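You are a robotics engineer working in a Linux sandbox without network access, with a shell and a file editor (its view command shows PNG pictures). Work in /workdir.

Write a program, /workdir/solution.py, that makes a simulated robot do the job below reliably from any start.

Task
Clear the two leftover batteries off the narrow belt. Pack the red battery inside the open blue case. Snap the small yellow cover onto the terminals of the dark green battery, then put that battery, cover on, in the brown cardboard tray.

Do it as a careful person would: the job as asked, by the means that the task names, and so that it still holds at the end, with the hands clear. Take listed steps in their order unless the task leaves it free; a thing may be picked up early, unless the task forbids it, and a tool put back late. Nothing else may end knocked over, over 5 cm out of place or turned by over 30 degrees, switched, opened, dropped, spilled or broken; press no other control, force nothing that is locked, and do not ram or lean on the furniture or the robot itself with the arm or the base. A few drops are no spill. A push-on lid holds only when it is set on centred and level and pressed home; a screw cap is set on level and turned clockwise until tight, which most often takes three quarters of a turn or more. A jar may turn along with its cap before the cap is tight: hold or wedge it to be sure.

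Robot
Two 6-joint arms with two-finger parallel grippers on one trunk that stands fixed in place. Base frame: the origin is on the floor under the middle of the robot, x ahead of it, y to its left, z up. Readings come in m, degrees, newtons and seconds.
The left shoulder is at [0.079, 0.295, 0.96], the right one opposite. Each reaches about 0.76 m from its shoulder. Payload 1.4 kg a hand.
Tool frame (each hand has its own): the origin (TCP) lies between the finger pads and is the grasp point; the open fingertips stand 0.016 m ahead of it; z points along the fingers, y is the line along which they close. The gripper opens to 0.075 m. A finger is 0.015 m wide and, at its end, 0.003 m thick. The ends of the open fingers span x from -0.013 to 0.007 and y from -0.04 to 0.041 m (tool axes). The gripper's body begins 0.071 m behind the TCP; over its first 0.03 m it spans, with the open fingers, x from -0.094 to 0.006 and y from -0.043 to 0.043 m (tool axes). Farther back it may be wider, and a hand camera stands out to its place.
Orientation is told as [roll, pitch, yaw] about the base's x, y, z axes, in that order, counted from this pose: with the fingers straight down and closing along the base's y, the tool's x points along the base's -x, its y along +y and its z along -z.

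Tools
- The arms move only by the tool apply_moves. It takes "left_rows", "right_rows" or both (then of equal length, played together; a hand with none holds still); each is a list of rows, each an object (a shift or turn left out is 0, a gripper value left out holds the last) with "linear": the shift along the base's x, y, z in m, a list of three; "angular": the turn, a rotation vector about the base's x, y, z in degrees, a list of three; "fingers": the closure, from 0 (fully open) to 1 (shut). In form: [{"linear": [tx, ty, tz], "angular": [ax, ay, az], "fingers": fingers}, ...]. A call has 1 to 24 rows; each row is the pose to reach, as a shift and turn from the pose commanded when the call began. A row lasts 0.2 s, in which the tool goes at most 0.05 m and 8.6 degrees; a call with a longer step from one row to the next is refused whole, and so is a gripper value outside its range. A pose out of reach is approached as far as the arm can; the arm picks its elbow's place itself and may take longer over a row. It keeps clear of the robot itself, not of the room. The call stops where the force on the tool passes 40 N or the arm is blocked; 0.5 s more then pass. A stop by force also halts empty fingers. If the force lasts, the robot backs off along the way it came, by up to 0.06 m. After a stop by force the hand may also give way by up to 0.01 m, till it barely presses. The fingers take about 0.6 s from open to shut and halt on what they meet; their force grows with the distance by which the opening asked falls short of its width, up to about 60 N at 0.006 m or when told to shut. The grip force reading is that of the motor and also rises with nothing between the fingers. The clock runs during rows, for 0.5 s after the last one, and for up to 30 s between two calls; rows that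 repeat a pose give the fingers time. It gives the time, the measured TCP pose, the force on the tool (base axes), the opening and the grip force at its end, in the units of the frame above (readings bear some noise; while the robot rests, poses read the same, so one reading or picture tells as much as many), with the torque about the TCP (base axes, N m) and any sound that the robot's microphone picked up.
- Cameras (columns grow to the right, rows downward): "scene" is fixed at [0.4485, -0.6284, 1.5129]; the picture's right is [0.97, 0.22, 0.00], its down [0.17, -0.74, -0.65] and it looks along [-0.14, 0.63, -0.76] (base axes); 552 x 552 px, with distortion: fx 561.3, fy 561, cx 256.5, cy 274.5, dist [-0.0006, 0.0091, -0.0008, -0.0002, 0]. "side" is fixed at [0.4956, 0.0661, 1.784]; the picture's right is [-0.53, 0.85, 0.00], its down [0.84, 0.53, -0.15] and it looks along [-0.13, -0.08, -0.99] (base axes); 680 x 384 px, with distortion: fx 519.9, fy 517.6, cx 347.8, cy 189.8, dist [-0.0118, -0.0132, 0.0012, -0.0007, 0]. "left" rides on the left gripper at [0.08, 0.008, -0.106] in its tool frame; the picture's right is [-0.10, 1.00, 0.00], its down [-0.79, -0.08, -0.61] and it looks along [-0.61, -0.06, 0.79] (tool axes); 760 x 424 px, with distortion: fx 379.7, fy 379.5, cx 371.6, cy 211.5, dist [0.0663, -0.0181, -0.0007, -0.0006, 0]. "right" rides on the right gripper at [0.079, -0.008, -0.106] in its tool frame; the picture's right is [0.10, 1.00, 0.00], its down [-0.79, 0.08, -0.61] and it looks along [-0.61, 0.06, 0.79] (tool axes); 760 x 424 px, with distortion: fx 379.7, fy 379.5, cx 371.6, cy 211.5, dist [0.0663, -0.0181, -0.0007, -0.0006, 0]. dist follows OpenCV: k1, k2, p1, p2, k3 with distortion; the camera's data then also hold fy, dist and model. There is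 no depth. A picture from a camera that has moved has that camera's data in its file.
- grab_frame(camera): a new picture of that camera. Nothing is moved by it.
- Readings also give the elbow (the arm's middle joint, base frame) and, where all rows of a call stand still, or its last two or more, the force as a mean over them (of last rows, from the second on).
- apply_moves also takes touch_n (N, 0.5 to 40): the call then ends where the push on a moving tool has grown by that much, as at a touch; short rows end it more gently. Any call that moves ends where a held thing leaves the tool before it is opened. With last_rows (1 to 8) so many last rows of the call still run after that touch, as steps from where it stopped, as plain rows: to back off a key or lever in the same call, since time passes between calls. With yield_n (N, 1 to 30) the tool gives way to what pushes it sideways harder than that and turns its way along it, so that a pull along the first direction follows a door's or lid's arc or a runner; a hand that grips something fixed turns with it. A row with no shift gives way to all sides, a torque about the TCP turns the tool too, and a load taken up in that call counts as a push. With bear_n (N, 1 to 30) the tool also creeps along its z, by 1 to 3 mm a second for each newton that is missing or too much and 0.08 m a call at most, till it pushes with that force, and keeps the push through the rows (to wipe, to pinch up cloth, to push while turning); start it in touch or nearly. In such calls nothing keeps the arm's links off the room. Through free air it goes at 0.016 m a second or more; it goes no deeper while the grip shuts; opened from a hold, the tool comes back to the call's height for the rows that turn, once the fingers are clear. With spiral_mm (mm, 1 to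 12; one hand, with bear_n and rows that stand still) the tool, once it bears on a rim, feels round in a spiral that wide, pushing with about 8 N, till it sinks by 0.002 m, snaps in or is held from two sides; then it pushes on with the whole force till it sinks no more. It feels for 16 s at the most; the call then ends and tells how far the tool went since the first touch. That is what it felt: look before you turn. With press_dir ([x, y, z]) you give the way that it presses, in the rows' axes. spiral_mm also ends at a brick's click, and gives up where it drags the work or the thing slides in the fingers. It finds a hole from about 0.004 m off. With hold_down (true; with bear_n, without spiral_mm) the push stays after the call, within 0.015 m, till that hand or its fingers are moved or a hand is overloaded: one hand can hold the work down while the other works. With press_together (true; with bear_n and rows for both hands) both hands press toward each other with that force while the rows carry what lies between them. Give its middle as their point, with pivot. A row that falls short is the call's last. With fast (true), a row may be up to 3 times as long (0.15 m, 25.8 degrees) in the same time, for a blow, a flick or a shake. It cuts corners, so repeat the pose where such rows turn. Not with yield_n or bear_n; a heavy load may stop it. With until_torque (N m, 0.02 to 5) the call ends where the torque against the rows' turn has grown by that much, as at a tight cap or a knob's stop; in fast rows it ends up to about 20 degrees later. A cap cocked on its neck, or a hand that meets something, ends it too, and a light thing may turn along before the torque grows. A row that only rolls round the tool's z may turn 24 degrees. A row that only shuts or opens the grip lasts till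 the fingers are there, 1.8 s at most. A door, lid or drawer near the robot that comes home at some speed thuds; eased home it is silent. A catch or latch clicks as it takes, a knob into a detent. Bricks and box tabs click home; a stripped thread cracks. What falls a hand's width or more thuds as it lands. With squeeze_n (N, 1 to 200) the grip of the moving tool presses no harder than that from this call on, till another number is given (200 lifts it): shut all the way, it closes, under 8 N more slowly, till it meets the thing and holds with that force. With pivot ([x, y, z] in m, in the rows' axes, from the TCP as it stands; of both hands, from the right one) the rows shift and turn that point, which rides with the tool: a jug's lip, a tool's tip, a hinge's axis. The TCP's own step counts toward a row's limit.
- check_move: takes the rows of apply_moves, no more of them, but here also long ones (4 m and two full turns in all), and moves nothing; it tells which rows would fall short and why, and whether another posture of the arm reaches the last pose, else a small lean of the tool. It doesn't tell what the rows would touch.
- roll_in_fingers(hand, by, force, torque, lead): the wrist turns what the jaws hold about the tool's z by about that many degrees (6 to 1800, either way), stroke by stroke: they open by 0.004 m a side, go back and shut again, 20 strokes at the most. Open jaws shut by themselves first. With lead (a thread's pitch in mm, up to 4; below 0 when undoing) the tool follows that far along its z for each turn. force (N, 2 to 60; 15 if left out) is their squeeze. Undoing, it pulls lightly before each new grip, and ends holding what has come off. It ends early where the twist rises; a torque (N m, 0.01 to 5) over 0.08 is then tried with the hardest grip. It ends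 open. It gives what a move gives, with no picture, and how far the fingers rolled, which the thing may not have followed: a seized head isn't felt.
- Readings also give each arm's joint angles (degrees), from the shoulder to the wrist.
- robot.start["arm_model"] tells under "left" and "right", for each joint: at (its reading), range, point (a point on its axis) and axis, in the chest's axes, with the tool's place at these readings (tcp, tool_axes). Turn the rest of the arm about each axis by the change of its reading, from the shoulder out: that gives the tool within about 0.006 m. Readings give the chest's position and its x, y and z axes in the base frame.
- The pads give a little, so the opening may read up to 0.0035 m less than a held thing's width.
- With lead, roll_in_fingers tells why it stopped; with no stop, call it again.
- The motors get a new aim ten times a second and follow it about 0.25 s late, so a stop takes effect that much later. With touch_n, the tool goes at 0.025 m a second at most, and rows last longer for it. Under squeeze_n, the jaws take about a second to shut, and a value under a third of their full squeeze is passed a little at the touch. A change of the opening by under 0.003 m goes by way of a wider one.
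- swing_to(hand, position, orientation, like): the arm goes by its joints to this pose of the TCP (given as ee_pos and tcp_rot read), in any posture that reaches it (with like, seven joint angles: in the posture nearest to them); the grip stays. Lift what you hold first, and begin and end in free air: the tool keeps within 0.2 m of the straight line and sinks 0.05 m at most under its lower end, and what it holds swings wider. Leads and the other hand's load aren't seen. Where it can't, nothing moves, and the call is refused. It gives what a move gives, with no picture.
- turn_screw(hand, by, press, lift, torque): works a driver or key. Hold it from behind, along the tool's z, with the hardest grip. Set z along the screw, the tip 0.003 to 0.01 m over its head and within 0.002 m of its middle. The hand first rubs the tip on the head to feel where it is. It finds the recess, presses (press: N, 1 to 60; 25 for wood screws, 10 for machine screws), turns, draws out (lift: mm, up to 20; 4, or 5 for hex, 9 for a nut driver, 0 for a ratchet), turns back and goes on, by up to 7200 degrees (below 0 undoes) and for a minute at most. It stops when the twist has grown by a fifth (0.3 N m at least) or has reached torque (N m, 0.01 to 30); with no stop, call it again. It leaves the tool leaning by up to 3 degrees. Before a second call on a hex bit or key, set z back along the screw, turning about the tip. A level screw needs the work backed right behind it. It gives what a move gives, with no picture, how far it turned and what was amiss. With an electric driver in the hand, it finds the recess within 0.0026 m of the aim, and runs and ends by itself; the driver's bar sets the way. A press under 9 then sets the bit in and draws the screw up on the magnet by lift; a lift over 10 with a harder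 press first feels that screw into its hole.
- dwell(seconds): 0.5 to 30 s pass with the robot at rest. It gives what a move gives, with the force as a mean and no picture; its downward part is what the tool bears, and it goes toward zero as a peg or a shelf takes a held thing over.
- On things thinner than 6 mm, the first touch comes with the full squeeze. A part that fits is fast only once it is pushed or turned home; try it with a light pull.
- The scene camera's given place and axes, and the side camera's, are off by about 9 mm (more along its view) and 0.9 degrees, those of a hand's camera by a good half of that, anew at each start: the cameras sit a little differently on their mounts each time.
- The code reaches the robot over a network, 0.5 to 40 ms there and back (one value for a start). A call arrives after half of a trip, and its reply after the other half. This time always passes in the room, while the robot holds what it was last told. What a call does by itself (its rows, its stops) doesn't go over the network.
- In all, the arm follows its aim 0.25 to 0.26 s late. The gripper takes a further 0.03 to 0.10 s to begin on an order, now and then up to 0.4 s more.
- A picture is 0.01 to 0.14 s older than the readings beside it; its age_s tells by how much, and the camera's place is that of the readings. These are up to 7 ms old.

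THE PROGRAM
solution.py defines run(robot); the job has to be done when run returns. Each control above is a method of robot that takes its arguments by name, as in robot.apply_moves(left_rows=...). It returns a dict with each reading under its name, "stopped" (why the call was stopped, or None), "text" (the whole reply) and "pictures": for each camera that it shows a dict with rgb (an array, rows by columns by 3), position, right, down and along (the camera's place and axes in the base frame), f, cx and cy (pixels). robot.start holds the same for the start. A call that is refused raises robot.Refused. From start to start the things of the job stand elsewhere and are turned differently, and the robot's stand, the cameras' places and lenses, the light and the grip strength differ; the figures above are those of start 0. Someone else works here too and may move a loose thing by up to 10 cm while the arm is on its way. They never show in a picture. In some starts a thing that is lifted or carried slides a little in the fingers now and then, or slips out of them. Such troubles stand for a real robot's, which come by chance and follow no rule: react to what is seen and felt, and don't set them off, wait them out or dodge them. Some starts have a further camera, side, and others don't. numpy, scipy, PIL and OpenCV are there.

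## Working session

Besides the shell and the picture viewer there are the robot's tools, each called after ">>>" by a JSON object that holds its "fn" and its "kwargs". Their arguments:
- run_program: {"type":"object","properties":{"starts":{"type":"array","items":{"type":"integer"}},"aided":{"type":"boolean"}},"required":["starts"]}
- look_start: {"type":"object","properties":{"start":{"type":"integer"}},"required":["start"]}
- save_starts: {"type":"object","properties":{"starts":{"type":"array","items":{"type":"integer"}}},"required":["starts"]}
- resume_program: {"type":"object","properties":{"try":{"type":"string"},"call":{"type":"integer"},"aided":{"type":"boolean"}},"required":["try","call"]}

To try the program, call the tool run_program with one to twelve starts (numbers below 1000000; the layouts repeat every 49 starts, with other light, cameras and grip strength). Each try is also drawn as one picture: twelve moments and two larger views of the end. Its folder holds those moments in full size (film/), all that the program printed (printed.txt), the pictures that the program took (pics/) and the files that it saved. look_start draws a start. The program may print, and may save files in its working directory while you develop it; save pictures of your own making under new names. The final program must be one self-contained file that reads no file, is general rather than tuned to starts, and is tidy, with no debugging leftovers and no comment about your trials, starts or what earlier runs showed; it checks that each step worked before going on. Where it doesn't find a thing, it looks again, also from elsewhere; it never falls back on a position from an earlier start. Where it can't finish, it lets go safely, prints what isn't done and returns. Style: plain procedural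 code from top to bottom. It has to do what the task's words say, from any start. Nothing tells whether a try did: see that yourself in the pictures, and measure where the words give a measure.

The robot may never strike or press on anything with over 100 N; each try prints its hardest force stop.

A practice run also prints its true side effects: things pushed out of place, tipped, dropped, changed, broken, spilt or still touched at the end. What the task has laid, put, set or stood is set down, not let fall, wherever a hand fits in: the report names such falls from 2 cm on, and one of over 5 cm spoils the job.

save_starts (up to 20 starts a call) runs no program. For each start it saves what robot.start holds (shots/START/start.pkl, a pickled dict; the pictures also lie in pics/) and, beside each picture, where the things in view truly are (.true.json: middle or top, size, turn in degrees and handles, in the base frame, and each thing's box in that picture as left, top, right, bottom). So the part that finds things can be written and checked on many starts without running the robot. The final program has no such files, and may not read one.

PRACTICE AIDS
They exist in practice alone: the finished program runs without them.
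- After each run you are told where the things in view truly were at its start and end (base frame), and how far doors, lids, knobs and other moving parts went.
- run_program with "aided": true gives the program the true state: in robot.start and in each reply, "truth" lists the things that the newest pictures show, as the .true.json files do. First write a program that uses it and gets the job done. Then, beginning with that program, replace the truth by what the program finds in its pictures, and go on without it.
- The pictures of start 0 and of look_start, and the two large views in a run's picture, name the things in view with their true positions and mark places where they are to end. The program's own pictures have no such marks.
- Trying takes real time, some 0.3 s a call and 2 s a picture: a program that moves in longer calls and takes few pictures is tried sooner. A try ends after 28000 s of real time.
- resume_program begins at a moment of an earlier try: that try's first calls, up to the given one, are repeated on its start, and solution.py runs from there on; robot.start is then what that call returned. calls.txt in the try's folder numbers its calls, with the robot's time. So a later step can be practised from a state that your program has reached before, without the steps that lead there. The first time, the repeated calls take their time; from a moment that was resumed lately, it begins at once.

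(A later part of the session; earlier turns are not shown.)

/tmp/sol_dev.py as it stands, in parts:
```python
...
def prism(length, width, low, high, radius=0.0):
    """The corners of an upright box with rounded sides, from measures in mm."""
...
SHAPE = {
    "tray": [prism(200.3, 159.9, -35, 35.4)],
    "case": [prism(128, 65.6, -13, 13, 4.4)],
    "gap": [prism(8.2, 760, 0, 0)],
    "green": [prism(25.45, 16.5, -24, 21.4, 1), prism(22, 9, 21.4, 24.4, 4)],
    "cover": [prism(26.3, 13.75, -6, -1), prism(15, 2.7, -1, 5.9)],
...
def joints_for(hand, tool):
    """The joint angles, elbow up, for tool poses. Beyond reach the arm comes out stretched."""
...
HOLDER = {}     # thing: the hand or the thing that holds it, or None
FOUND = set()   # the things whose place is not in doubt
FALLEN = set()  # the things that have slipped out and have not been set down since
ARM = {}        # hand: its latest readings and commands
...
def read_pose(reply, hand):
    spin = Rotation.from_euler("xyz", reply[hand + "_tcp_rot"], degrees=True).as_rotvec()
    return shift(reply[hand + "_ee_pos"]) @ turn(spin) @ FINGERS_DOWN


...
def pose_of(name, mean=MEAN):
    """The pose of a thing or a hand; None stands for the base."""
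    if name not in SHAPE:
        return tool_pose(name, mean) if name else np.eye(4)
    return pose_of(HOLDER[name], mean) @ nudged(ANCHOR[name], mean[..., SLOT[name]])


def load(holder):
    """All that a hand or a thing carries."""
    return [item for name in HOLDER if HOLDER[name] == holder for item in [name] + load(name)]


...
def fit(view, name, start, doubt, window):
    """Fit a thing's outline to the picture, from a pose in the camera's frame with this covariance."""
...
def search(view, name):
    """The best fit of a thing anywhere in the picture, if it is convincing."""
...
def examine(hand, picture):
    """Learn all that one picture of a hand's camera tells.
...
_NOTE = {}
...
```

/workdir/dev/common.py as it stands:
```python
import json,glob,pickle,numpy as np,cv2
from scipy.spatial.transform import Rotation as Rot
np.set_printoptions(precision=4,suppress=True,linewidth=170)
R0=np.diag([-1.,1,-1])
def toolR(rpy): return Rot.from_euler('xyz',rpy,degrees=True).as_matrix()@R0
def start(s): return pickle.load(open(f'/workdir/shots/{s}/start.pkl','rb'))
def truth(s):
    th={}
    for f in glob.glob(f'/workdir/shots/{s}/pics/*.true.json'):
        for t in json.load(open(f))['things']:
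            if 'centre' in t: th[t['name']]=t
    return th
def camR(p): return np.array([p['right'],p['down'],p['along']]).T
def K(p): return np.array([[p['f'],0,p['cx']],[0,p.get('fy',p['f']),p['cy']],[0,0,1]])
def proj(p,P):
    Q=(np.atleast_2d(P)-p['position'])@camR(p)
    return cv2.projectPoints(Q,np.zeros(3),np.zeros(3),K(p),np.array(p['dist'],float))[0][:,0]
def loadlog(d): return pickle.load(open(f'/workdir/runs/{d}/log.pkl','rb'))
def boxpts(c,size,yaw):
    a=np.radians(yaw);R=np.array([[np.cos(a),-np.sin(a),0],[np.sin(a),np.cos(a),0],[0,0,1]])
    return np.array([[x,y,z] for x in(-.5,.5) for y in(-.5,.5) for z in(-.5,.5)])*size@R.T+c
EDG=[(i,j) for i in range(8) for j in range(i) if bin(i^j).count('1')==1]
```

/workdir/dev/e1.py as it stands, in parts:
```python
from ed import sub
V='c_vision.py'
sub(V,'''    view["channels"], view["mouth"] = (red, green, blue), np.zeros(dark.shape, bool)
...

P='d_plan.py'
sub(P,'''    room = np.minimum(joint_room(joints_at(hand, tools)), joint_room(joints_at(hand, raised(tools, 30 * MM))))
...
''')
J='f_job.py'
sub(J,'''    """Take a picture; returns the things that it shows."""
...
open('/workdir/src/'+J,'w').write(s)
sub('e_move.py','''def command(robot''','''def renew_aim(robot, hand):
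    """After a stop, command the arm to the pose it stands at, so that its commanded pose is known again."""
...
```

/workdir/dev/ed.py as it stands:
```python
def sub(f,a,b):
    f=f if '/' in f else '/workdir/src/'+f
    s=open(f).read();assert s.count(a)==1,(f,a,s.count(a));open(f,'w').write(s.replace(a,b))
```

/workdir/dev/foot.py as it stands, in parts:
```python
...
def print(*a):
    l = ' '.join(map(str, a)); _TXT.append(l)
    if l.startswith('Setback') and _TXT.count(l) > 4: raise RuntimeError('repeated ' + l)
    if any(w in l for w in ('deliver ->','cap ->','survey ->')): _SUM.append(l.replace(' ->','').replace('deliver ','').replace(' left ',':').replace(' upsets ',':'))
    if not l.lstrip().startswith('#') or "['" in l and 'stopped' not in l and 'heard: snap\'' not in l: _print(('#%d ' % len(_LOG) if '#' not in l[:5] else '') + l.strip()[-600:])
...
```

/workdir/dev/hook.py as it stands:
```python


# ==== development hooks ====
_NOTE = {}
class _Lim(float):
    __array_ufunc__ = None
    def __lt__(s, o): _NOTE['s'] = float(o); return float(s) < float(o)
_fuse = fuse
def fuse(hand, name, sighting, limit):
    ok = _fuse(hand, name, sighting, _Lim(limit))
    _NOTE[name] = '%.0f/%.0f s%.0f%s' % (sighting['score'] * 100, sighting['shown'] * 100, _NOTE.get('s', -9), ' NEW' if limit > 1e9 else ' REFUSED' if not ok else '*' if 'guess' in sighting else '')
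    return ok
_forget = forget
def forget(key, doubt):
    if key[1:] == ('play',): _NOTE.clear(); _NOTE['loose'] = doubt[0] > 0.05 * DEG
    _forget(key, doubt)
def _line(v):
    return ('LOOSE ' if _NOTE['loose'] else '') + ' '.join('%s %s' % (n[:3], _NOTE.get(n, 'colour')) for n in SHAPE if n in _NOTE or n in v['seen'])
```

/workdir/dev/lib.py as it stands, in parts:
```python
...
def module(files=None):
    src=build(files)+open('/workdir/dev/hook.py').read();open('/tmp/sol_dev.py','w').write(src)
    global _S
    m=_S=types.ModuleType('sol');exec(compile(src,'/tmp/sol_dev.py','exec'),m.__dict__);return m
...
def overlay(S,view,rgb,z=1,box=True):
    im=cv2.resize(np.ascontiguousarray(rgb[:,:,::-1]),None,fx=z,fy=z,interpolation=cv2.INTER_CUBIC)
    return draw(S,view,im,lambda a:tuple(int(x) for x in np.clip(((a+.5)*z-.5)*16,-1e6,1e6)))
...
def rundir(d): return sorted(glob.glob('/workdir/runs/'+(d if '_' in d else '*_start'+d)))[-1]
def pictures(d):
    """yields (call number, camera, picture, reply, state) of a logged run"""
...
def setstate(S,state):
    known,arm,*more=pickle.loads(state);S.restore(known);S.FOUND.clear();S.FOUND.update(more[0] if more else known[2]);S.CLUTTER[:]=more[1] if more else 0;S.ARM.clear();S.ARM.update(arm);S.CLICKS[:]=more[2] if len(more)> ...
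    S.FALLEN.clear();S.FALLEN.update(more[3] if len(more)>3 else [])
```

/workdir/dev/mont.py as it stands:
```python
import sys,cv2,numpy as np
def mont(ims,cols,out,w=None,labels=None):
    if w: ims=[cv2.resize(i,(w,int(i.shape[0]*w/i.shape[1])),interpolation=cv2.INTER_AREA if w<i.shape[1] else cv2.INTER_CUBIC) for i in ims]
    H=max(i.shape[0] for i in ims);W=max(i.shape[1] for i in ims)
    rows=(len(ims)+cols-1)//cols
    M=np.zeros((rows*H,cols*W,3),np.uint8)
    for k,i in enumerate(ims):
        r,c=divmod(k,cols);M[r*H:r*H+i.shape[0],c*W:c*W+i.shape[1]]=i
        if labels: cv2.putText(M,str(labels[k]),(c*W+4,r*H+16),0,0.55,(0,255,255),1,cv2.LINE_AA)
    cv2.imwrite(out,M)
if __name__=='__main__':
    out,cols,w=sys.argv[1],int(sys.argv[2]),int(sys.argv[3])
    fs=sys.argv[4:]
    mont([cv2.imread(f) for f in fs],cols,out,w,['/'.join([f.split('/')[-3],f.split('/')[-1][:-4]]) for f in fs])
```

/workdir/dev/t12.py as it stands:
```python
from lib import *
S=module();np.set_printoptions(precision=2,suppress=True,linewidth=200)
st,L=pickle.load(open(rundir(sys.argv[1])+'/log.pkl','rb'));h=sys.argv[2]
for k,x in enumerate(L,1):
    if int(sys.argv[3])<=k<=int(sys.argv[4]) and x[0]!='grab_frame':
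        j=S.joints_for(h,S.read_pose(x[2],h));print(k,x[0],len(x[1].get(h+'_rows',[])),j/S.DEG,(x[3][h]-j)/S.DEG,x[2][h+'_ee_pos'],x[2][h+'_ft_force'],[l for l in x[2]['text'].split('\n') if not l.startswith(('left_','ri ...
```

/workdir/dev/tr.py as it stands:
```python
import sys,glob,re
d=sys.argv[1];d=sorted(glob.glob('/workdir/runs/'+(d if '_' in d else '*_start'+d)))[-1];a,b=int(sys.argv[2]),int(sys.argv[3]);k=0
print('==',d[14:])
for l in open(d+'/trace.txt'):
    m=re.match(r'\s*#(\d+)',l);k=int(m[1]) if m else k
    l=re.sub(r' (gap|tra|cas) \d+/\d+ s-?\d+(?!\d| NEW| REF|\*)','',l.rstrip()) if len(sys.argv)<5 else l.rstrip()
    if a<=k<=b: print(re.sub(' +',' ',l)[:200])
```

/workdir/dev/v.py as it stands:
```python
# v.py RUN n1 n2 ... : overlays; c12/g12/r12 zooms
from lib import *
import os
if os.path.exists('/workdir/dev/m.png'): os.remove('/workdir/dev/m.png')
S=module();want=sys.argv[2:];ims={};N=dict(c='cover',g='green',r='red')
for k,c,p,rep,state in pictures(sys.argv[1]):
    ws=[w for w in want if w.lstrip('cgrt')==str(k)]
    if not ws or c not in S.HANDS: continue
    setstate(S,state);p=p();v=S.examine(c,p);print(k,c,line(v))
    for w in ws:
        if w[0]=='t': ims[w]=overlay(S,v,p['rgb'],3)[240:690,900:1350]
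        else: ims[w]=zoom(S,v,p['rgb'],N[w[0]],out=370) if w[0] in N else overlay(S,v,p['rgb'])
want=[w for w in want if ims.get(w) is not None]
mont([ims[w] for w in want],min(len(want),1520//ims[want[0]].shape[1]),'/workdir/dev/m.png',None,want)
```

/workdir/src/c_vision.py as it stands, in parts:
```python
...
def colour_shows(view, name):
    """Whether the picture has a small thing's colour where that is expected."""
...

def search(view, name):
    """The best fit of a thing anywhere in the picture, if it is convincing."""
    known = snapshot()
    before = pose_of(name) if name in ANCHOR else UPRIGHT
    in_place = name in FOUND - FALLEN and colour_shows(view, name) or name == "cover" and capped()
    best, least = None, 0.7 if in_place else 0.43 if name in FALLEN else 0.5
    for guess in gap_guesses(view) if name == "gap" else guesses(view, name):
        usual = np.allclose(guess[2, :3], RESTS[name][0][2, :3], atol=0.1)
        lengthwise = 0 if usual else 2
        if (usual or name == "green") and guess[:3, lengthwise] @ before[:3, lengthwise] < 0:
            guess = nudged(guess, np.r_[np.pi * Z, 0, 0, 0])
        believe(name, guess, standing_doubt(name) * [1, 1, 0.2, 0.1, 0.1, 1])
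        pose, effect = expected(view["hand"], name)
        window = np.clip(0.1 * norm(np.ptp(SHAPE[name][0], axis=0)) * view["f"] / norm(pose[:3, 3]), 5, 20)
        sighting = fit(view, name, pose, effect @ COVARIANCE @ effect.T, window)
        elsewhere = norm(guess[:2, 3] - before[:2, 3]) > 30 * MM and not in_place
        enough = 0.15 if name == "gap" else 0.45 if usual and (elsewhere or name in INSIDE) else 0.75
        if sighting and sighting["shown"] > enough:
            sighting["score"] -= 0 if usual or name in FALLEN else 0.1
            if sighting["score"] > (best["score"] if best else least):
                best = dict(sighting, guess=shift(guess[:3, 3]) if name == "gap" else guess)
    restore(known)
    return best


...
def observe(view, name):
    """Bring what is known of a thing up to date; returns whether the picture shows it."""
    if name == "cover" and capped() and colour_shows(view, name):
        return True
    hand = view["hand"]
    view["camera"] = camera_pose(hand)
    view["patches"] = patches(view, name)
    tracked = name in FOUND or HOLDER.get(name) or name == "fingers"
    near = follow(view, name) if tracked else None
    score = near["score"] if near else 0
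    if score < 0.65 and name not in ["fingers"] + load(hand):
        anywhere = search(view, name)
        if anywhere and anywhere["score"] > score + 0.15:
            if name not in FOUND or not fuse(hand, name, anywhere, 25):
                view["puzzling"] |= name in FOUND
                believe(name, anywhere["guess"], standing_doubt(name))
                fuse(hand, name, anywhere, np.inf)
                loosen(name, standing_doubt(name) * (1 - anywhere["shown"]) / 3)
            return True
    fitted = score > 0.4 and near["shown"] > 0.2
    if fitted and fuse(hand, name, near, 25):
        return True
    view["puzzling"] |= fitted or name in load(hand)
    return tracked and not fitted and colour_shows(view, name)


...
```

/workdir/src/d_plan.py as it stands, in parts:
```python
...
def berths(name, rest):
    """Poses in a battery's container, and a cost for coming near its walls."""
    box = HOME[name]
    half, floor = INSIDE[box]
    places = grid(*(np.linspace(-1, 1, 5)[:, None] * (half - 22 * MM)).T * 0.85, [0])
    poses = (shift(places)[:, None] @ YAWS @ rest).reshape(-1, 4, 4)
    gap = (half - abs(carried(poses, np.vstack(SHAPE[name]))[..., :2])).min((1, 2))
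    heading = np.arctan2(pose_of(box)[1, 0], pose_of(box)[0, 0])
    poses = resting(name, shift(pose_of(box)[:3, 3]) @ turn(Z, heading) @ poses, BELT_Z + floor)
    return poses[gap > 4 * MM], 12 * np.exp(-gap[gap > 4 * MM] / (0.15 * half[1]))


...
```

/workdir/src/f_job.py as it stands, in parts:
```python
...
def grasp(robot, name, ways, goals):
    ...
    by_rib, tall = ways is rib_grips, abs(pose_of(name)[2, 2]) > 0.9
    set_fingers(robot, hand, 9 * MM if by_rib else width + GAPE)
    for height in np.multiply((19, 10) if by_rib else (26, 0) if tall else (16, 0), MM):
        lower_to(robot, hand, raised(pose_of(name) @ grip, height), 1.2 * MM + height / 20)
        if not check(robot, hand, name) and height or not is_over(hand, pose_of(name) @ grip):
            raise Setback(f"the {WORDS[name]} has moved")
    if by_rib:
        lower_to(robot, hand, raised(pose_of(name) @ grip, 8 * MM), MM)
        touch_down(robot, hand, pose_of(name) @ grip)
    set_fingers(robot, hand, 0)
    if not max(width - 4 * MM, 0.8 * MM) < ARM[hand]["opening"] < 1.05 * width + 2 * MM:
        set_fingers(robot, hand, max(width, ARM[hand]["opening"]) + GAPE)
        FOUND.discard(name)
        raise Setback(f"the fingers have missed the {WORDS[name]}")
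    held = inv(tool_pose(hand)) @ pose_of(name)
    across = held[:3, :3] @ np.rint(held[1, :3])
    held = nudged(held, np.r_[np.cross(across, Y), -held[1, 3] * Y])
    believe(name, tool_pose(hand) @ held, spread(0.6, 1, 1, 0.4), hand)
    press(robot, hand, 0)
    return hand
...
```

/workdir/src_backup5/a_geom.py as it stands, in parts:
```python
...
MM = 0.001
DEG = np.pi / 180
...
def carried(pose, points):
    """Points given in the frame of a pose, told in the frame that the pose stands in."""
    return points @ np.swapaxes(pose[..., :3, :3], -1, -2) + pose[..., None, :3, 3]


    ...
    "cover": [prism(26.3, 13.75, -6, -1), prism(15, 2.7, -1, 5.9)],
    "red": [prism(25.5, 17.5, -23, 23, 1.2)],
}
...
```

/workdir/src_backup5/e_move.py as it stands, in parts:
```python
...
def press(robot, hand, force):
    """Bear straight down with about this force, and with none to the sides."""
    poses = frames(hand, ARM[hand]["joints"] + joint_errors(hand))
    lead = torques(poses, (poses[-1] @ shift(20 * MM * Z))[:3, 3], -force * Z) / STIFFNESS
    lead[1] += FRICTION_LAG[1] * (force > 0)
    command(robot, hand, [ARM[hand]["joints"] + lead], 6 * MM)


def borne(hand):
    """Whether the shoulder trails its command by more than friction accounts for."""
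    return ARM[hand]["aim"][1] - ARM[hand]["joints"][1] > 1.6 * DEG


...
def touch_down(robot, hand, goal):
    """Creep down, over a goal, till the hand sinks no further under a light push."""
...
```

```bash
cd /workdir/dev; python3 tr.py 027_start100 10 75 | grep -v lower_to | cut -c1-130; python3 tr.py 027_start114 58 83 | cut -c1-130; python3 tr.py 027_start117 196 240 | cut -c1-130
```

```text
== 027_start100
 #10 l [-1.7 -4.1 -2.3] red 70/97 s0
#10 survey -> upsets 0
 #12 l [ 0.5 -1.3 0.6] gre 75/100 s0 NEW cov 88/100 s1 red 57/70 s0
#12 best_grip -> red 5.5 left w46 (0.454 0.248 0.756 h-39 t15)
#12 best_grip -> red 5.5 left w46 (0.454 0.248 0.756 h-39 t15)
 #14 l [-1.9 0.6 -0.5] LOOSE gre 82/100 s1 cov colour red 62/82 s0 NEW
Setback: the red battery is not where it was
#17 best_grip -> red 5.2 left w46 (0.448 0.176 0.756 h-49 t10)
#17 best_grip -> red 5.2 left w46 (0.448 0.176 0.756 h-49 t10)
 #19 l [-0.5 -0.6 0.2] gre 85/100 s0 red 89/100 s1
#19 best_grip -> red 4.2 left w46 (0.446 0.176 0.756 h-46 t20)
 #21 l [-0.6 0.9 -0.4] gre 86/100 s1 red 92/100 s1
#21 best_grip -> red 4.2 left w46 (0.446 0.176 0.755 h-46 t20)
 #26 l [ 0.8 0.5 -0.3] gre 83/100 s1 red 92/100 s0
 #47 l [ 0. 0.4 -0.3] gre 95/61 s6 red 87/100 s0
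#49 grasp -> opening 47.6
 #51 l [-0.5 -0.5 0.2] LOOSE gre 52/62 s0 cov 78/100 s2
Setback: the left hand reaches no place for the red battery
 #56 l [ 0. -1. 0.] LOOSE cov 78/100 s1
#56 best_goal -> (0.474 0.167 0.757 h-48 t25)
 #58 l [-0. 0.2 -0. ] LOOSE gre 48/62 s0 cov 72/100 s0
#58 best_goal -> (0.474 0.167 0.757 h-48 t25)
 #61 l [-0.1 0.5 0. ] LOOSE gre 71/61 s1 cov 70/100 s1 red colour
#71 touch_down -> [-0.6 0.5 -2.1] tilt 1.6 lag 1.4 Fz 5.0
 #75 l [-0.5 0.5 0.7] LOOSE gre 85/100 s1 cov 80/100 s2 red 92/100 s1 NEW
== 027_start114
 #59 l [ 0. -0.2 -0.3] gre 82/100 s0 red 83/73 s0
#59 best_goal -> (0.424 0.227 0.759 h-44 t21)
 #60 ['stopped in row 8 (left hand): the held thing left the tool; the commanded pose is now the measured one']
Setback: stopped in row 8 (left hand): the held thing left the tool; the commanded pose is now the measured one
 #68 l [-0.4 0.8 -0.1] gre 71/100 s0 red 79/100 s0 NEW
#68 best_grip -> red 2.8 left w18 (0.396 0.037 0.770 h51 t5)
#68 best_grip -> red 2.8 left w18 (0.396 0.037 0.770 h51 t5)
 #70 l [ 0.7 -0.5 0.6] gre 83/100 s1 red colour
#70 best_grip -> red 1.9 left w18 (0.396 0.037 0.770 h51 t5)
#74 lower_to -> [-1.1 0.6 -0.6] tilt 1.3 lag 0.6 Fz 0.8
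 #75 l [0.7 0.2 0.1] gre 82/100 s2 red colour
#78 lower_to -> [-0.9 0.5 -0.1] tilt 0.1 lag 0.7 Fz 1.8
 #79 l [-0.7 0.1 -0. ] gre 82/86 s0 red colour
Setback: the fingers have missed the red battery
== 027_start117
#196 lower_to -> [-0.1 -0.4 -1.7] tilt 0.2 lag 0.5 Fz 1.8
 #197 l [ 0.3 -0. 0.4] gre 69/95 s1
#199 grasp -> opening 16.5
 #201 l [-0.5 0.3 -0.5] LOOSE gre 54/63 s26 REFUSED
#201 best_goal -> (0.463 -0.030 0.771 h-14 t25)
 #203 l [0.7 0.2 0.7] gre 91/53 s0 cov colour
#203 best_goal -> (0.462 -0.030 0.770 h-14 t24)
#206 lower_to -> [-0.9 0.5 -0.3] tilt 0.3 lag 0.5 Fz 0.3
 #207 l [-0.1 0.2 -0.1] gre 91/53 s0 cov colour
#208 lower_to -> [-1. -0.5 1.6] tilt 0.3 lag 0.5 Fz 1.4
#213 touch_down -> [-4.1 1.7 0.9] tilt 1.2 lag 1.4 Fz 3.8
 #217 l [ 0.4 0.4 -0.1] gre 90/70 s0 cov colour
#217 deliver -> green left 1
#217 best_grip -> green 1.5 right w17 (0.458 -0.027 0.772 h-13 t15)
#217 best_grip -> green 1.5 right w17 (0.458 -0.027 0.772 h-13 t15)
 #220 r [-1.6 -1.6 1.8] gre 87/65 s5 cov colour
#220 best_grip -> green 0.9 right w17 (0.458 -0.027 0.772 h-14 t15)
#221 lower_to -> [-5.2 -3.5 11.7] tilt 0.6 lag 1.8 Fz 1.5
 #222 r [-0.1 0. 0.2] gre 85/66 s1 cov colour
#222 lower_to -> [-5.2 -3.6 37.8] tilt 0.9 lag 1.8 Fz 1.5
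 #223 r [-0. 0. 0.1] gre 85/66 s0 cov colour
Setback: the fingers have missed the green battery
 #231 r [-0.5 -0.6 0.1] gre 60/78 s0 NEW cov colour
#231 best_grip -> green 1.6 right w16 (0.458 -0.027 0.772 h-14 t15)
#231 best_grip -> green 1.6 right w16 (0.458 -0.027 0.772 h-14 t15)
 #233 r [0.4 0.2 0.3] gre 84/61 s0 cov colour
#233 best_grip -> green 0.6 right w16 (0.458 -0.026 0.772 h-14 t15)
#236 lower_to -> [-1. 0.4 -0.4] tilt 0.2 lag 0.9 Fz 0.9
 #237 r [-0.6 -0.5 0.4] gre 88/79 s2 cov colour
```

```bash
cd /workdir/dev; python3 t12.py 027_start117 right 218 226 | cut -c1-170; python3 tr.py 027_start100 22 48 | grep lower_to; python3 t12.py 027_start100 left 27 48 | cut -c1-150 | awk 'NR%3==1'; python3 - <<'E'
from lib import *
st,L=pickle.load(open(rundir('027_start114')+'/log.pkl','rb'));print([L[k][2].get('left_opening') for k in range(70,82)])
E
OMP_NUM_THREADS=1 python3 v.py 027_start100 r47 r51 r56 r61; cp m.png m1.png;  OMP_NUM_THREADS=1 python3 v.py 027_start114 r68 r70 r75 r79; cat > st.py <<'E'
import cv2,numpy as np
a,b=cv2.imread('m1.png'),cv2.imread('m.png');w=max(a.shape[1],b.shape[1]);p=lambda x:np.pad(x,((0,0),(0,w-x.shape[1]),(0,0)));cv2.imwrite('m.png',np.vstack([p(a),p(b)]))
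E
python3 st.py
```

```text
218 apply_moves 0 [-12.64   3.33  10.27 -14.69  -0.27  12.64] [ 0.1  -0.3   0.16  0.01  0.18 -0.13] [0.3009, -0.3647, 0.9832] [0.1, -0.5, 0.3] []
219 apply_moves 17 [ 35.25  50.71 -20.67 -41.1  -11.22 -46.97] [-47.79 -47.67  31.11  26.42  11.13  59.49] [0.4555, -0.0215, 0.8119] [-5.3, -3.6, 0.4] []
221 apply_moves 3 [ 35.25  50.68 -20.67 -41.44 -11.17 -47.28] [-0.18  1.76 -1.92  0.62 -0.23  0.16] [0.4567, -0.0203, 0.8122] [-1.3, -0.5, 1.5] []
224 apply_moves 3 [ 35.27  50.88 -20.89 -41.56 -11.18 -47.27] [-0.2   1.56 -1.7   0.74 -0.22  0.15] [0.4576, -0.0195, 0.8116] [-0.1, -0.1, 1.7] []
225 apply_moves 3 [ 35.2   50.85 -20.81 -41.62 -11.17 -47.21] [-0.13  1.58 -1.78  0.8  -0.23  0.09] [0.4578, -0.02, 0.8115] [-2.9, -2.2, 0.7] []
226 dwell 0 [ 35.2   50.87 -20.85 -41.61 -11.17 -47.21] [-0.13  1.56 -1.74  0.79 -0.23  0.08] [0.4579, -0.02, 0.8115] [-2.5, -2.6, 1.6] []
#25 lower_to -> [ 0.5 -0.1 1.1] tilt 0.2 lag 1.0 Fz 1.8
#46 lower_to -> [-1.1 -0.1 -0.8] tilt 1.1 lag 1.4 Fz 8.0
27 apply_moves 3 [-18.01  38.86  16.48 -73.87  -7.14 -30.41] [ 0.12 -0.86 -0.75  2.03  0.14 -0.34] [0.4553, 0.173, 0.7569] [-0.1, -0.3, 2.4] []
30 apply_moves 2 [-18.09  39.39  16.55 -74.08  -7.   -30.4 ] [-0.04  0.6   0.15 -1.23  0.14  0.08] [0.4538, 0.1733, 0.7531] [0.2, 0.3, 2.8] []
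33 apply_moves 2 [-18.26  39.42  16.51 -74.2   -6.97 -30.13] [ 0.01  0.71  0.19 -2.77  0.06 -0.14] [0.4539, 0.1719, 0.7531] [-2.5, 1.3, 4.8] []
36 apply_moves 2 [-18.23  39.35  16.72 -74.53  -6.82 -30.03] [-0.01  0.9  -0.02 -3.83 -0.33 -0.61] [0.4542, 0.1724, 0.753] [-1.1, 0.5, 6.4] []
39 apply_moves 2 [-18.31  39.33  16.83 -74.76  -6.76 -29.94] [ 0.04  1.05 -0.12 -4.94 -0.62 -1.07] [0.4543, 0.1719, 0.7529] [-2.6, 0.4, 7.4] []
42 apply_moves 2 [-18.22  39.31  16.81 -74.8   -6.84 -30.  ] [-0.04  1.17 -0.11 -6.09 -0.83 -1.4 ] [0.4548, 0.1722, 0.7531] [-2.4, 0.6, 6.9] []
45 apply_moves 2 [-18.21  39.33  16.81 -74.81  -6.87 -30.1 ] [-0.07  1.25 -0.11 -7.09 -1.04 -1.68] [0.4548, 0.1722, 0.753] [-6.8, 0.6, 8.2] []
[0.0336, 0.0336, 0.0336, 0.0336, None, 0.0336, 0.0336, 0.0336, None, 0.0, 0.0339, 0.0339]
47 left gap 94/38 s0 gre 95/61 s6 red 87/100 s0
51 left LOOSE tra 59/42 s0 gap 100/33 s0 gre 52/62 s0 cov 78/100 s2
56 left LOOSE tra 61/45 s0 gap 90/37 s0 cov 78/100 s1
61 left LOOSE tra 57/45 s0 gap 100/27 s0 gre 71/61 s1 cov 70/100 s1 red colour
68 left cas 60/92 s1 gap 89/48 s0 gre 71/100 s0 red 79/100 s0 NEW
70 left gap 91/28 s1 gre 83/100 s1 red colour
75 left cas 91/31 s1 gre 82/100 s2 red colour
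79 left cas 82/22 s0 gre 82/86 s0 red colour
```

View /workdir/dev/m.png

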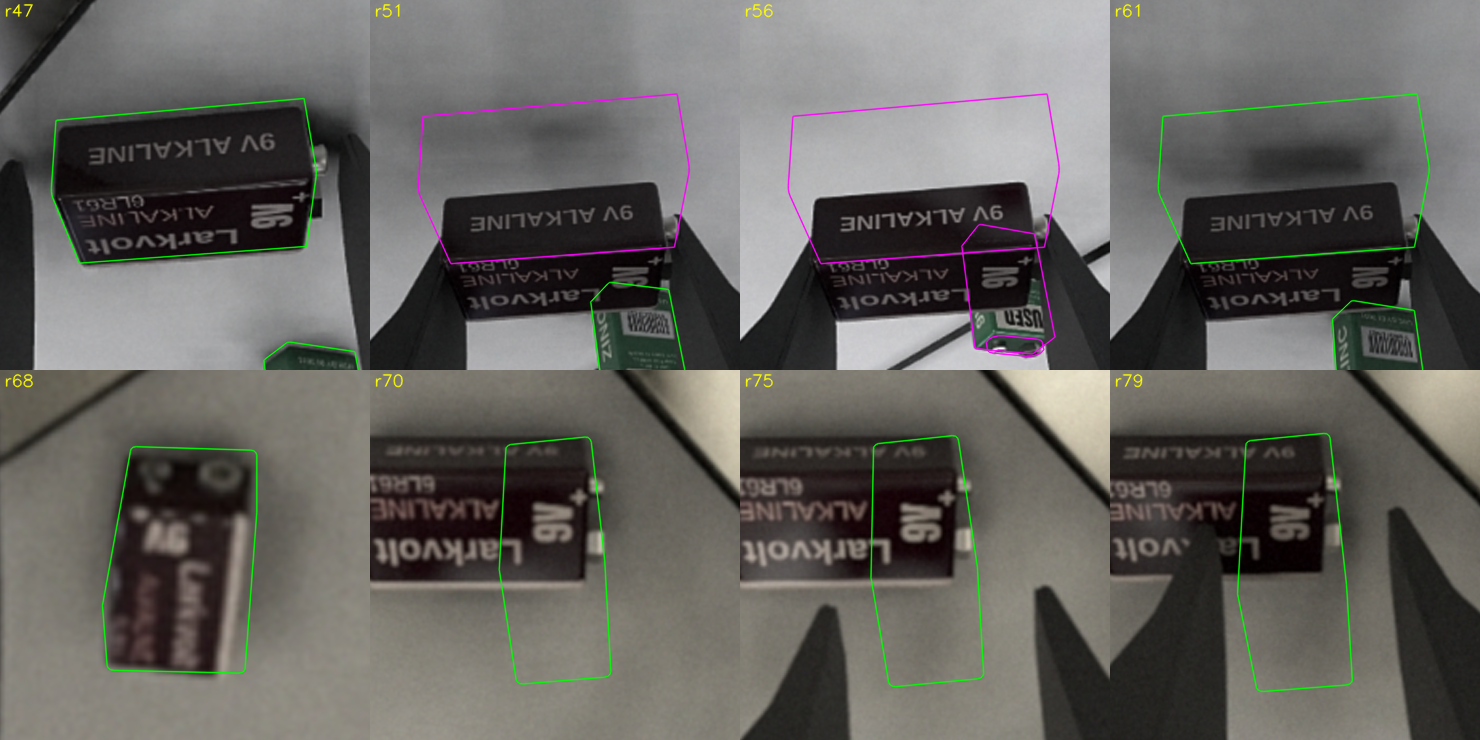

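```bash
cd /workdir/dev; cat > t16.py <<'E'
# lags at picture moments and after every short call
from lib import *
import os,re
S=module();np.set_printoptions(precision=2,suppress=True,linewidth=200)
A=[];W=[];C=[]
for d in sorted(glob.glob('/workdir/runs/01[789]_*')+glob.glob('/workdir/runs/02[0678]_*')):
    st,L=pickle.load(open(d+'/log.pkl','rb'))
    for k,x in enumerate(L,1):
        if x[0]=='grab_frame':
            a=pickle.loads(x[3])[1][x[1]['camera']];A.append((a['aim']-a['joints'])/S.DEG);W.append((d[14:],k,round(x[2].get(x[1]['camera']+'_ee_pos',L[k-2][2].get(x[1]['camera']+'_ee_pos',[0,0,0]))[2],3)))
    for l in open(d+'/trace.txt'):
        m=re.match(r'#(\d+) touch_down',l)
        if m:
            k=int(m[1]);h='left' if 'left_rows' in L[k-1][1] else 'right'
            if L[k][0]!='grab_frame': C.append((L[k][3][h]-S.joints_for(h,S.read_pose(L[k-1][2],h)))/S.DEG)
A=np.array(A);C=np.array(C);print(len(A))
for q in (0.2,1,50,99,99.8): print(q,np.percentile(A,q,0))
print('contact');
for q in (1,10,50,90,99): print(q,np.percentile(C,q,0))
for a,w in zip(A,W):
    if a[1]>1.45 or abs(a[3:]).max()>1.3: print(w,a)
E
OMP_NUM_THREADS=1 python3 t16.py; cat > t17.py <<'E'
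# views during grasps that pass by colour alone
import glob,re
n=0
for d in sorted(glob.glob('/workdir/runs/01[789]_*')+glob.glob('/workdir/runs/02[0678]_*')):
    name=None;v=[]
    for l in open(d+'/trace.txt'):
        m=re.match(r'#(\d+) best_grip -> (\w+)',l)
        if m: 
            if name is None: v=[]
            name=m[2][:3]
        m=re.match(r'\s+#(\d+) [lr] \[',l)
        if m and name:
            s=re.search(name+r' (\d+|colour)',l);v.append(s[1] if s else '-')
        if name and ('grasp ->' in l or 'Setback' in l):
            n+=1
            if sum(not x.isdigit() for x in v[-3:])>=1 and 'grasp' in l or 'missed' in l: print(d[14:],name,v,l.strip()[:40])
            name=None
print(n)
E
python3 t17.py
```

```text
1810
0.2 [-0.47 -1.77 -2.27 -1.26 -0.77 -0.75]
1 [-0.38 -1.56 -1.61 -1.02 -0.65 -0.55]
50 [-0.02  0.43 -0.1  -0.11  0.    0.01]
99 [0.36 1.36 1.07 0.92 0.59 0.6 ]
99.8 [0.42 1.77 1.49 1.42 0.66 0.73]
contact
1 [-0.14  1.14 -0.04 -0.54 -0.6  -0.13]
10 [-0.08  1.32  0.24 -0.16 -0.28 -0.07]
50 [ 0.    1.45  0.37  0.25  0.02 -0.  ]
90 [0.08 1.6  0.65 1.   0.57 0.07]
99 [0.15 1.86 1.13 1.67 1.1  0.13]
('017_start20', 10, 0.884) [-0.24  1.27 -2.2   1.41  0.59  0.27]
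('017_start20', 70, 0.837) [-0.3   1.99 -2.26  1.44  0.33  0.34]
('017_start20', 72, 0.818) [-0.29  1.79 -2.64  1.63 -0.34 -0.03]
('017_start20', 107, 0.787) [-0.32  0.56  0.33 -1.65  0.39  0.63]
('018_start24', 139, 0.799) [ 0.14  0.92 -1.96  1.38 -0.33 -0.55]
('018_start25', 10, 0.886) [ 0.21  1.39 -1.94  1.33 -0.3  -0.25]
('018_start25', 97, 0.849) [-0.4   1.66 -1.19  1.1   0.63 -0.29]
('018_start25', 100, 0.866) [-0.2  -0.12 -2.05  1.38  0.17 -0.08]
('018_start27', 3, 0.89) [ 0.28  1.48 -1.78  0.06 -0.22  0.16]
('018_start29', 100, 0.829) [-0.05 -2.47  3.12 -2.    0.11  0.05]
('019_start33', 3, 0.893) [ 0.15  1.89 -2.46  0.69 -0.1   0.41]
('019_start35', 8, 0.906) [-0.37  1.72 -1.84  0.68  0.08  0.4 ]
('019_start35', 10, 0.894) [-0.14  2.06 -2.17  1.02 -0.28 -0.13]
('019_start35', 31, 0.821) [ 0.18 -1.43  1.09 -1.44 -0.15 -0.22]
('020_start0', 46, 0.795) [ 0.    1.63 -2.28  1.54 -0.14 -0.36]
('020_start5', 75, 0.795) [ 0.08  1.5  -1.51  0.84  0.27  0.3 ]
('026_start66', 10, 0.885) [-0.04  0.91 -1.63  1.45  0.17 -0.16]
('027_start100', 47, 0.753) [-0.23  1.4  -0.35 -7.29 -0.51 -0.5 ]
('027_start104', 12, 0.801) [ 0.08  1.75 -1.41  0.85 -0.26 -0.36]
('027_start117', 220, 0.812) [-0.18  1.73 -1.92  0.28 -0.18 -0.15]
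('027_start117', 222, 0.812) [-0.18  1.76 -1.92  0.62 -0.23  0.16]
('027_start117', 223, 0) [-0.18  1.76 -1.92  0.62 -0.23  0.16]
017_start16 red ['60', '44', 'colour'] #91 grasp -> opening 25.2
017_start16 red ['59', '50', 'colour'] #113 grasp -> opening 25.2
017_start21 red ['65', 'colour', 'colour'] #22 grasp -> opening 47.9
017_start7 cov ['93', '86', 'colour'] #104 grasp -> opening 2.0
019_start31 red ['64', '40', 'colour'] #28 grasp -> opening 25.4
020_start1 red ['77', 'colour', '54'] #46 grasp -> opening 47.8
026_start85 red ['91', '46', 'colour'] #26 grasp -> opening 47.9
027_start101 red ['53', '47', 'colour'] #23 grasp -> opening 47.6
027_start104 red ['54', 'colour', 'colour'] #21 grasp -> opening 47.7
027_start105 cov ['94', '74', 'colour'] #97 grasp -> opening 2.0
027_start109 red ['74', 'colour', 'colour'] #25 grasp -> opening 47.6
027_start112 red ['colour', 'colour', '45'] #30 grasp -> opening 25.4
027_start114 red ['colour', 'colour', 'colour'] Setback: the fingers have missed the red
027_start117 red ['93', '88', 'colour'] #48 grasp -> opening 47.8
027_start117 gre ['87', '85', '85'] Setback: the fingers have missed the gre
027_start99 red ['55', '43', 'colour'] #23 grasp -> opening 47.5
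027_start99 red ['colour', 'colour', 'colour'] #44 grasp -> opening 47.8
027_start99 red ['74', 'colour', 'colour'] #66 grasp -> opening 47.5
027_start99 red ['58', '41', 'colour'] #97 grasp -> opening 47.8
221
```

```bash
cd /workdir/dev; cat > t18.py <<'E'
# t18.py RUN name k...: all fits tried
from lib import *
S=module();name=sys.argv[2];fit=S.fit;log=[];ims=[]
def f(view,n,start,*a):
    s=fit(view,n,start,*a)
    if n==name: log.append('%s%d/%d'%('xyz'[abs((view['camera']@start)[2,:3]).argmax()],*((s['score']*100,s['shown']*100) if s else (0,0))))
    return s
S.fit=f
for k,c,p,rep,state in pictures(sys.argv[1]):
    if str(k) in sys.argv[3:]:
        setstate(S,state);log.clear();p=p();v=S.examine(c,p);print(k,*log,S._NOTE.get(name),S.FALLEN)
        rgb=p['rgb'].copy();rgb[v['colour'][name]]=(255,0,0);ims.append(overlay(S,v,rgb)[:,150:650])
mont(ims,3,'m.png',None,sys.argv[3:])
E
OMP_NUM_THREADS=1 python3 t18.py 027_start114 red 68 70 75
```

```text
68 y66/100 z78/100 z51/100 x39/100 x15/100 y12/80 79/100 s0 NEW {'red'}
70 z7/100 y65/100 x59/100 z6/100 z18/100 None set()
75 z6/100 y63/100 x37/100 z6/86 z7/89 x11/71 None set()
```

View /workdir/dev/m.png

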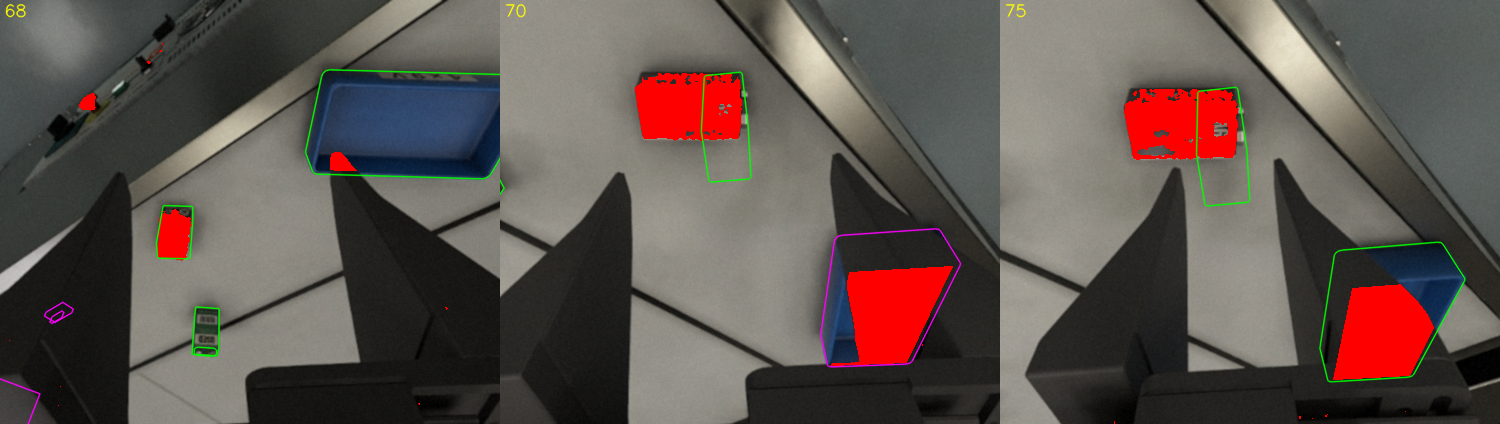

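```bash
cd /workdir/dev; cat > t19.py <<'E'
# t19.py name RUN:k ... : rim points of the follow fit
from lib import *
S=module();name=sys.argv[1];fit=S.fit;fr=S.find_rim;log=[];ims=[];last=[None];rims=[]
def r(view,n,mix,px,nm,w):
    o=fr(view,n,mix,px,nm,w);last[0]=(px,nm,*o);return o
def f(view,n,start,*a):
    s=fit(view,n,start,*a)
    if n==name: log.append('%s%d/%d'%('xyz'[abs((view['camera']@start)[2,:3]).argmax()],*((s['score']*100,s['shown']*100) if s else (0,0))));rims.append(last[0])
    return s
S.fit=f;S.find_rim=r
for a in sys.argv[2:]:
  d,K=a.split(':')
  for k,c,p,rep,state in pictures(d):
    if k==int(K):
        setstate(S,state);log.clear();rims.clear();p=p();v=S.examine(c,p);print(a,*log,S._NOTE.get(name))
        rgb=np.uint8(np.clip(v['rgb'],0,1)**.6*255);m=v['colour'][name];rgb[m&(np.indices(m.shape).sum(0)%6==0)]=(255,0,0)
        px,nm,off,found=rims[0];u=px.mean(0);z=300/max(np.ptp(px,axis=0).max()*1.3,60)
        A=np.array([[z,0,185-z*u[0]],[0,z,150-z*u[1]]]);im=cv2.warpAffine(np.ascontiguousarray(rgb[:,:,::-1]),A,(370,300),flags=cv2.INTER_CUBIC)
        for q,n,o,fd in zip(px,nm,off,found): cv2.circle(im,tuple(int(x) for x in A@np.r_[q+n*o*fd,1]),2,(0,255,0) if fd else (255,0,255),-1)
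        ims.append(im)
mont(ims,4,'m.png',None,sys.argv[2:])
E
for r in 027_start99 027_start104 027_start109 027_start112; do echo $r $(grep -E "^ +#.*red (colour|4[0-9]/)" ../runs/$r/trace.txt | awk '{print $1}' | head -12); done
```

```text
027_start99 #17 #21 #34 #39 #42 #60 #64 #83 #89 #95 #99
027_start104 #16 #19 #26
027_start109 #18 #23 #27 #63 #129
027_start112 #17 #23 #28 #32
```

```bash
cd /workdir/dev; OMP_NUM_THREADS=1 python3 t19.py red 027_start99:{17,34,39,60} 027_start104:{16,19} 027_start109:{18,23} 027_start112:{17,23} 017_start21:17 019_start31:22
```

```text
027_start99:17 y42/100 y10/100 y57/100 x13/100 43/100 s0
027_start99:34 y35/100 None
027_start99:39 y28/100 None
027_start99:60 y21/100 None
027_start104:16 y38/88 y38/74 y15/98 x7/100 None
027_start104:19 y15/87 None
027_start109:18 y39/100 None
027_start109:23 y35/100 None
027_start112:17 y35/100 x15/47 None
027_start112:23 y35/100 None
019_start31:22 y40/100 y41/100 y25/97 x20/95 x13/86 z0/44 40/100 s0
```

View /workdir/dev/m.png

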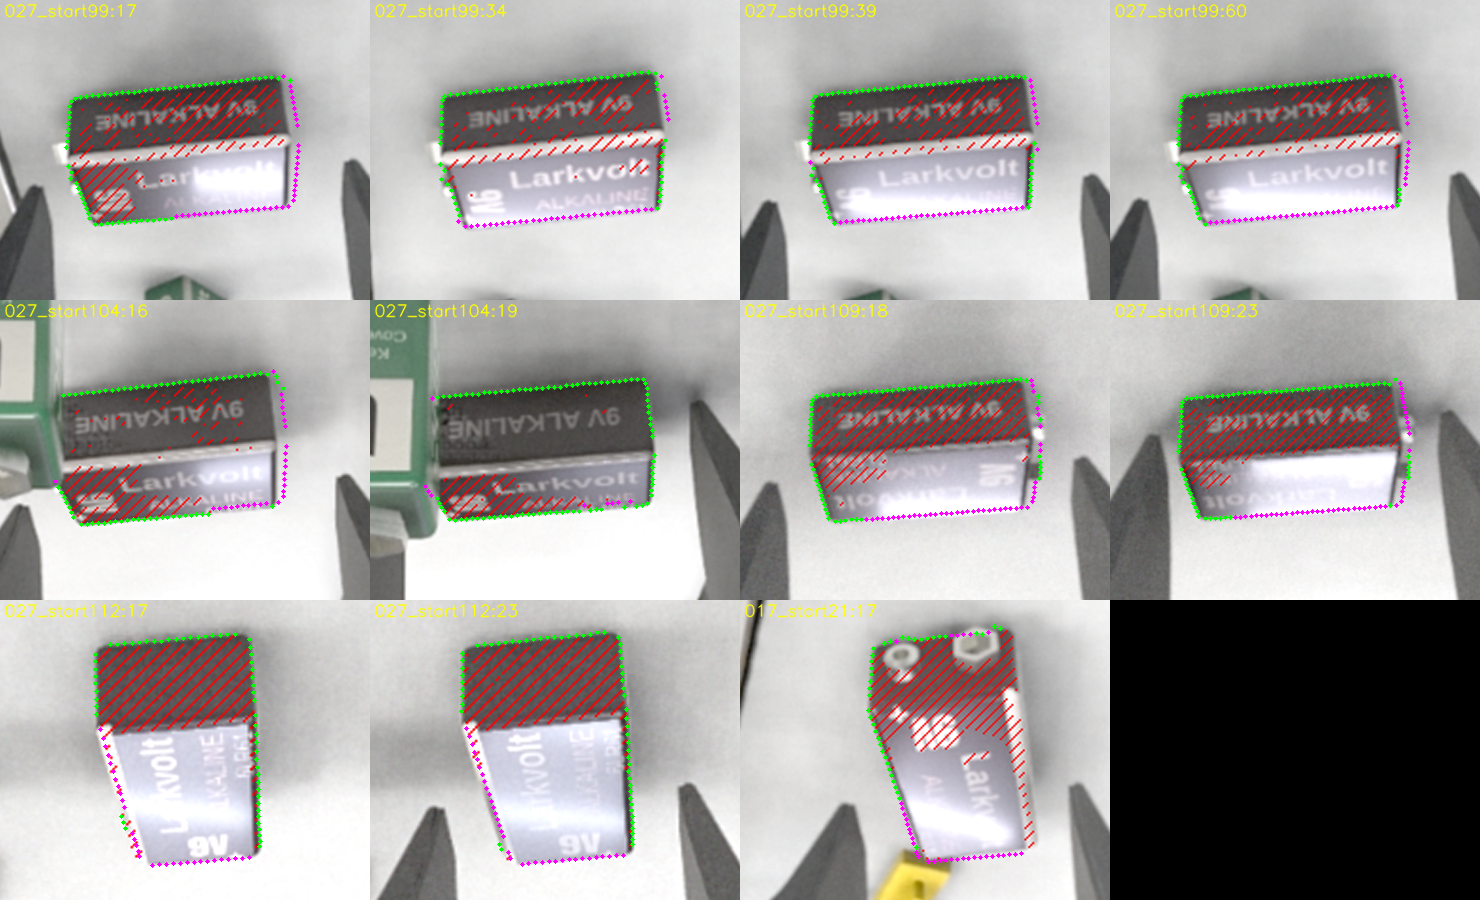

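```bash
cd /workdir/dev; cat > t20.py <<'E'
# red's size: rim match in close views
from lib import *
S=module();fit=S.fit;sizes=[(25.5,17.5,46),(25.5,17.5,45),(25.5,17.5,44.4),(25.5,17.5,43.8),(26,17.5,44.4),(25.5,17,44.4),(25.5,18,44.4)];R=[]
base=S.SHAPE['red']
def f(view,n,start,*a):
    s=fit(view,n,start,*a)
    if n=='red' and s and s['shown']>.9 and s['score']>.3 and not view.get('done') and not S.HOLDER['red']:
        view['done']=1;o=[]
        for w,h,l in sizes:
            S.SHAPE['red']=[S.prism(w,h,-l/2,l/2,1.2)];t=fit(view,n,start,*a);o.append(t['score'] if t else 0)
        S.SHAPE['red']=base;R.append([S.norm(start[:3,3])]+o)
    return s
S.fit=f
for d in sorted(glob.glob('/workdir/runs/02[67]_*')):
    for k,c,p,rep,state in pictures(d[14:]):
        if 7<k<26: setstate(S,state);S.examine(c,p())
R=np.array(R);print(sizes);n=R[:,0]<.2;print(n.sum(),R[n,1:].mean(0));print((~n).sum(),R[~n,1:].mean(0))
E
OMP_NUM_THREADS=1 timeout 560 python3 t20.py
```

```text
[(25.5, 17.5, 46), (25.5, 17.5, 45), (25.5, 17.5, 44.4), (25.5, 17.5, 43.8), (26, 17.5, 44.4), (25.5, 17, 44.4), (25.5, 18, 44.4)]
59 [0.7285 0.7831 0.7926 0.7847 0.7855 0.7782 0.7981]
37 [0.6781 0.6874 0.6874 0.6926 0.6877 0.6904 0.6858]
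```

```bash
cd /workdir/dev; python3 - <<'E'
from ed import sub
sub('a_geom.py','prism(25.5, 17.5, -23, 23, 1.2)','prism(25.5, 17.7, -22.25, 22.25, 1.2)')
sub('d_plan.py','abs(carried(poses, np.vstack(SHAPE[name]))[..., :2])','abs(carried(poses, 1.05 * np.vstack(SHAPE[name]))[..., :2])')
sub('f_job.py','1.05 * width + 2 * MM','1.08 * width + 2 * MM')
sub('f_job.py','''        touch_down(robot, hand, pose_of(name) @ grip)
''','''        touch_down(robot, hand, pose_of(name) @ grip)
    elif borne(hand):
        press(robot, hand, 0)
''')
sub('e_move.py','''    """Whether the shoulder trails its command by more than friction accounts for."""
    return ARM[hand]["aim"][1] - ARM[hand]["joints"][1] > 1.6 * DEG
''','''    """Whether the arm is held up, or the wrist held back, by more than friction accounts for."""
    lag = ARM[hand]["aim"] - ARM[hand]["joints"]
    return lag[1] + 0.6 * min(lag[2], 0) > 1.6 * DEG or abs(lag[3:]).max() > 2.3 * DEG
''')
sub('c_vision.py','''def search(view, name):
    """The best fit of a thing anywhere in the picture, if it is convincing."""
''','''def search(view, name, misfit):
    """The best fit of a thing anywhere in the picture, if it is convincing.

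    More is asked of it while the thing's colour shows at the known place, unless the outline is a misfit there.
    """
''')
sub('c_vision.py','''name in FOUND - FALLEN and colour_shows(view, name) or''','''name in FOUND - FALLEN and not misfit and colour_shows(view, name) or''')
sub('c_vision.py','''anywhere = search(view, name)''','''anywhere = search(view, name, near and near["shown"] > 0.75 and score < 0.15)''')
sub('c_vision.py','''0 if usual or name in FALLEN else 0.1''','''0 if usual or name in FALLEN - {"red"} else 0.1''')
E
OMP_NUM_THREADS=1 python3 t18.py 027_start114 red 68 70 75; python3 mk.py hook.py foot.py; (OMP_NUM_THREADS=1 timeout 550 python3 scan.py '026_*' > /tmp/s1 & OMP_NUM_THREADS=1 timeout 550 python3 scan.py '027_start1*' > /tmp/s2; wait; cat /tmp/s1 /tmp/s2)
```

```text
68 y60/100 z59/100 z51/100 x47/100 x37/100 y13/80 61/100 s0 NEW {'red'}
70 z7/100 y64/100 x68/100 z6/100 z9/100 z7/100 y64/100 x68/100 z9/100 z21/100 64/100 s0 NEW set()
75 z6/100 x64/100 y65/100 z6/87 z7/89 y15/81 x26/82 z6/100 x64/100 y65/100 z6/87 z7/89 y16/81 x26/82 65/100 s0 NEW set()
1519 lines
unused ['_N']
026_start102 17 l red 86/83 s0 NEW 5mm
027_start100 14 l red 65/82 s0 NEW 73mm
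027_start100 75 l red 94/100 s0 NEW 21mm
027_start112 12 l red 94/100 s0 NEW 83mm
027_start114 12 l red 83/100 s0 NEW 59mm
027_start114 70 l red 64/100 s0 NEW 22mm
027_start114 75 l red 65/100 s0 NEW 22mm
027_start114 79 l red 82/90 s0 NEW 22mm
027_start117 201 l green 54/63 s26 REFUSED 1mm
```

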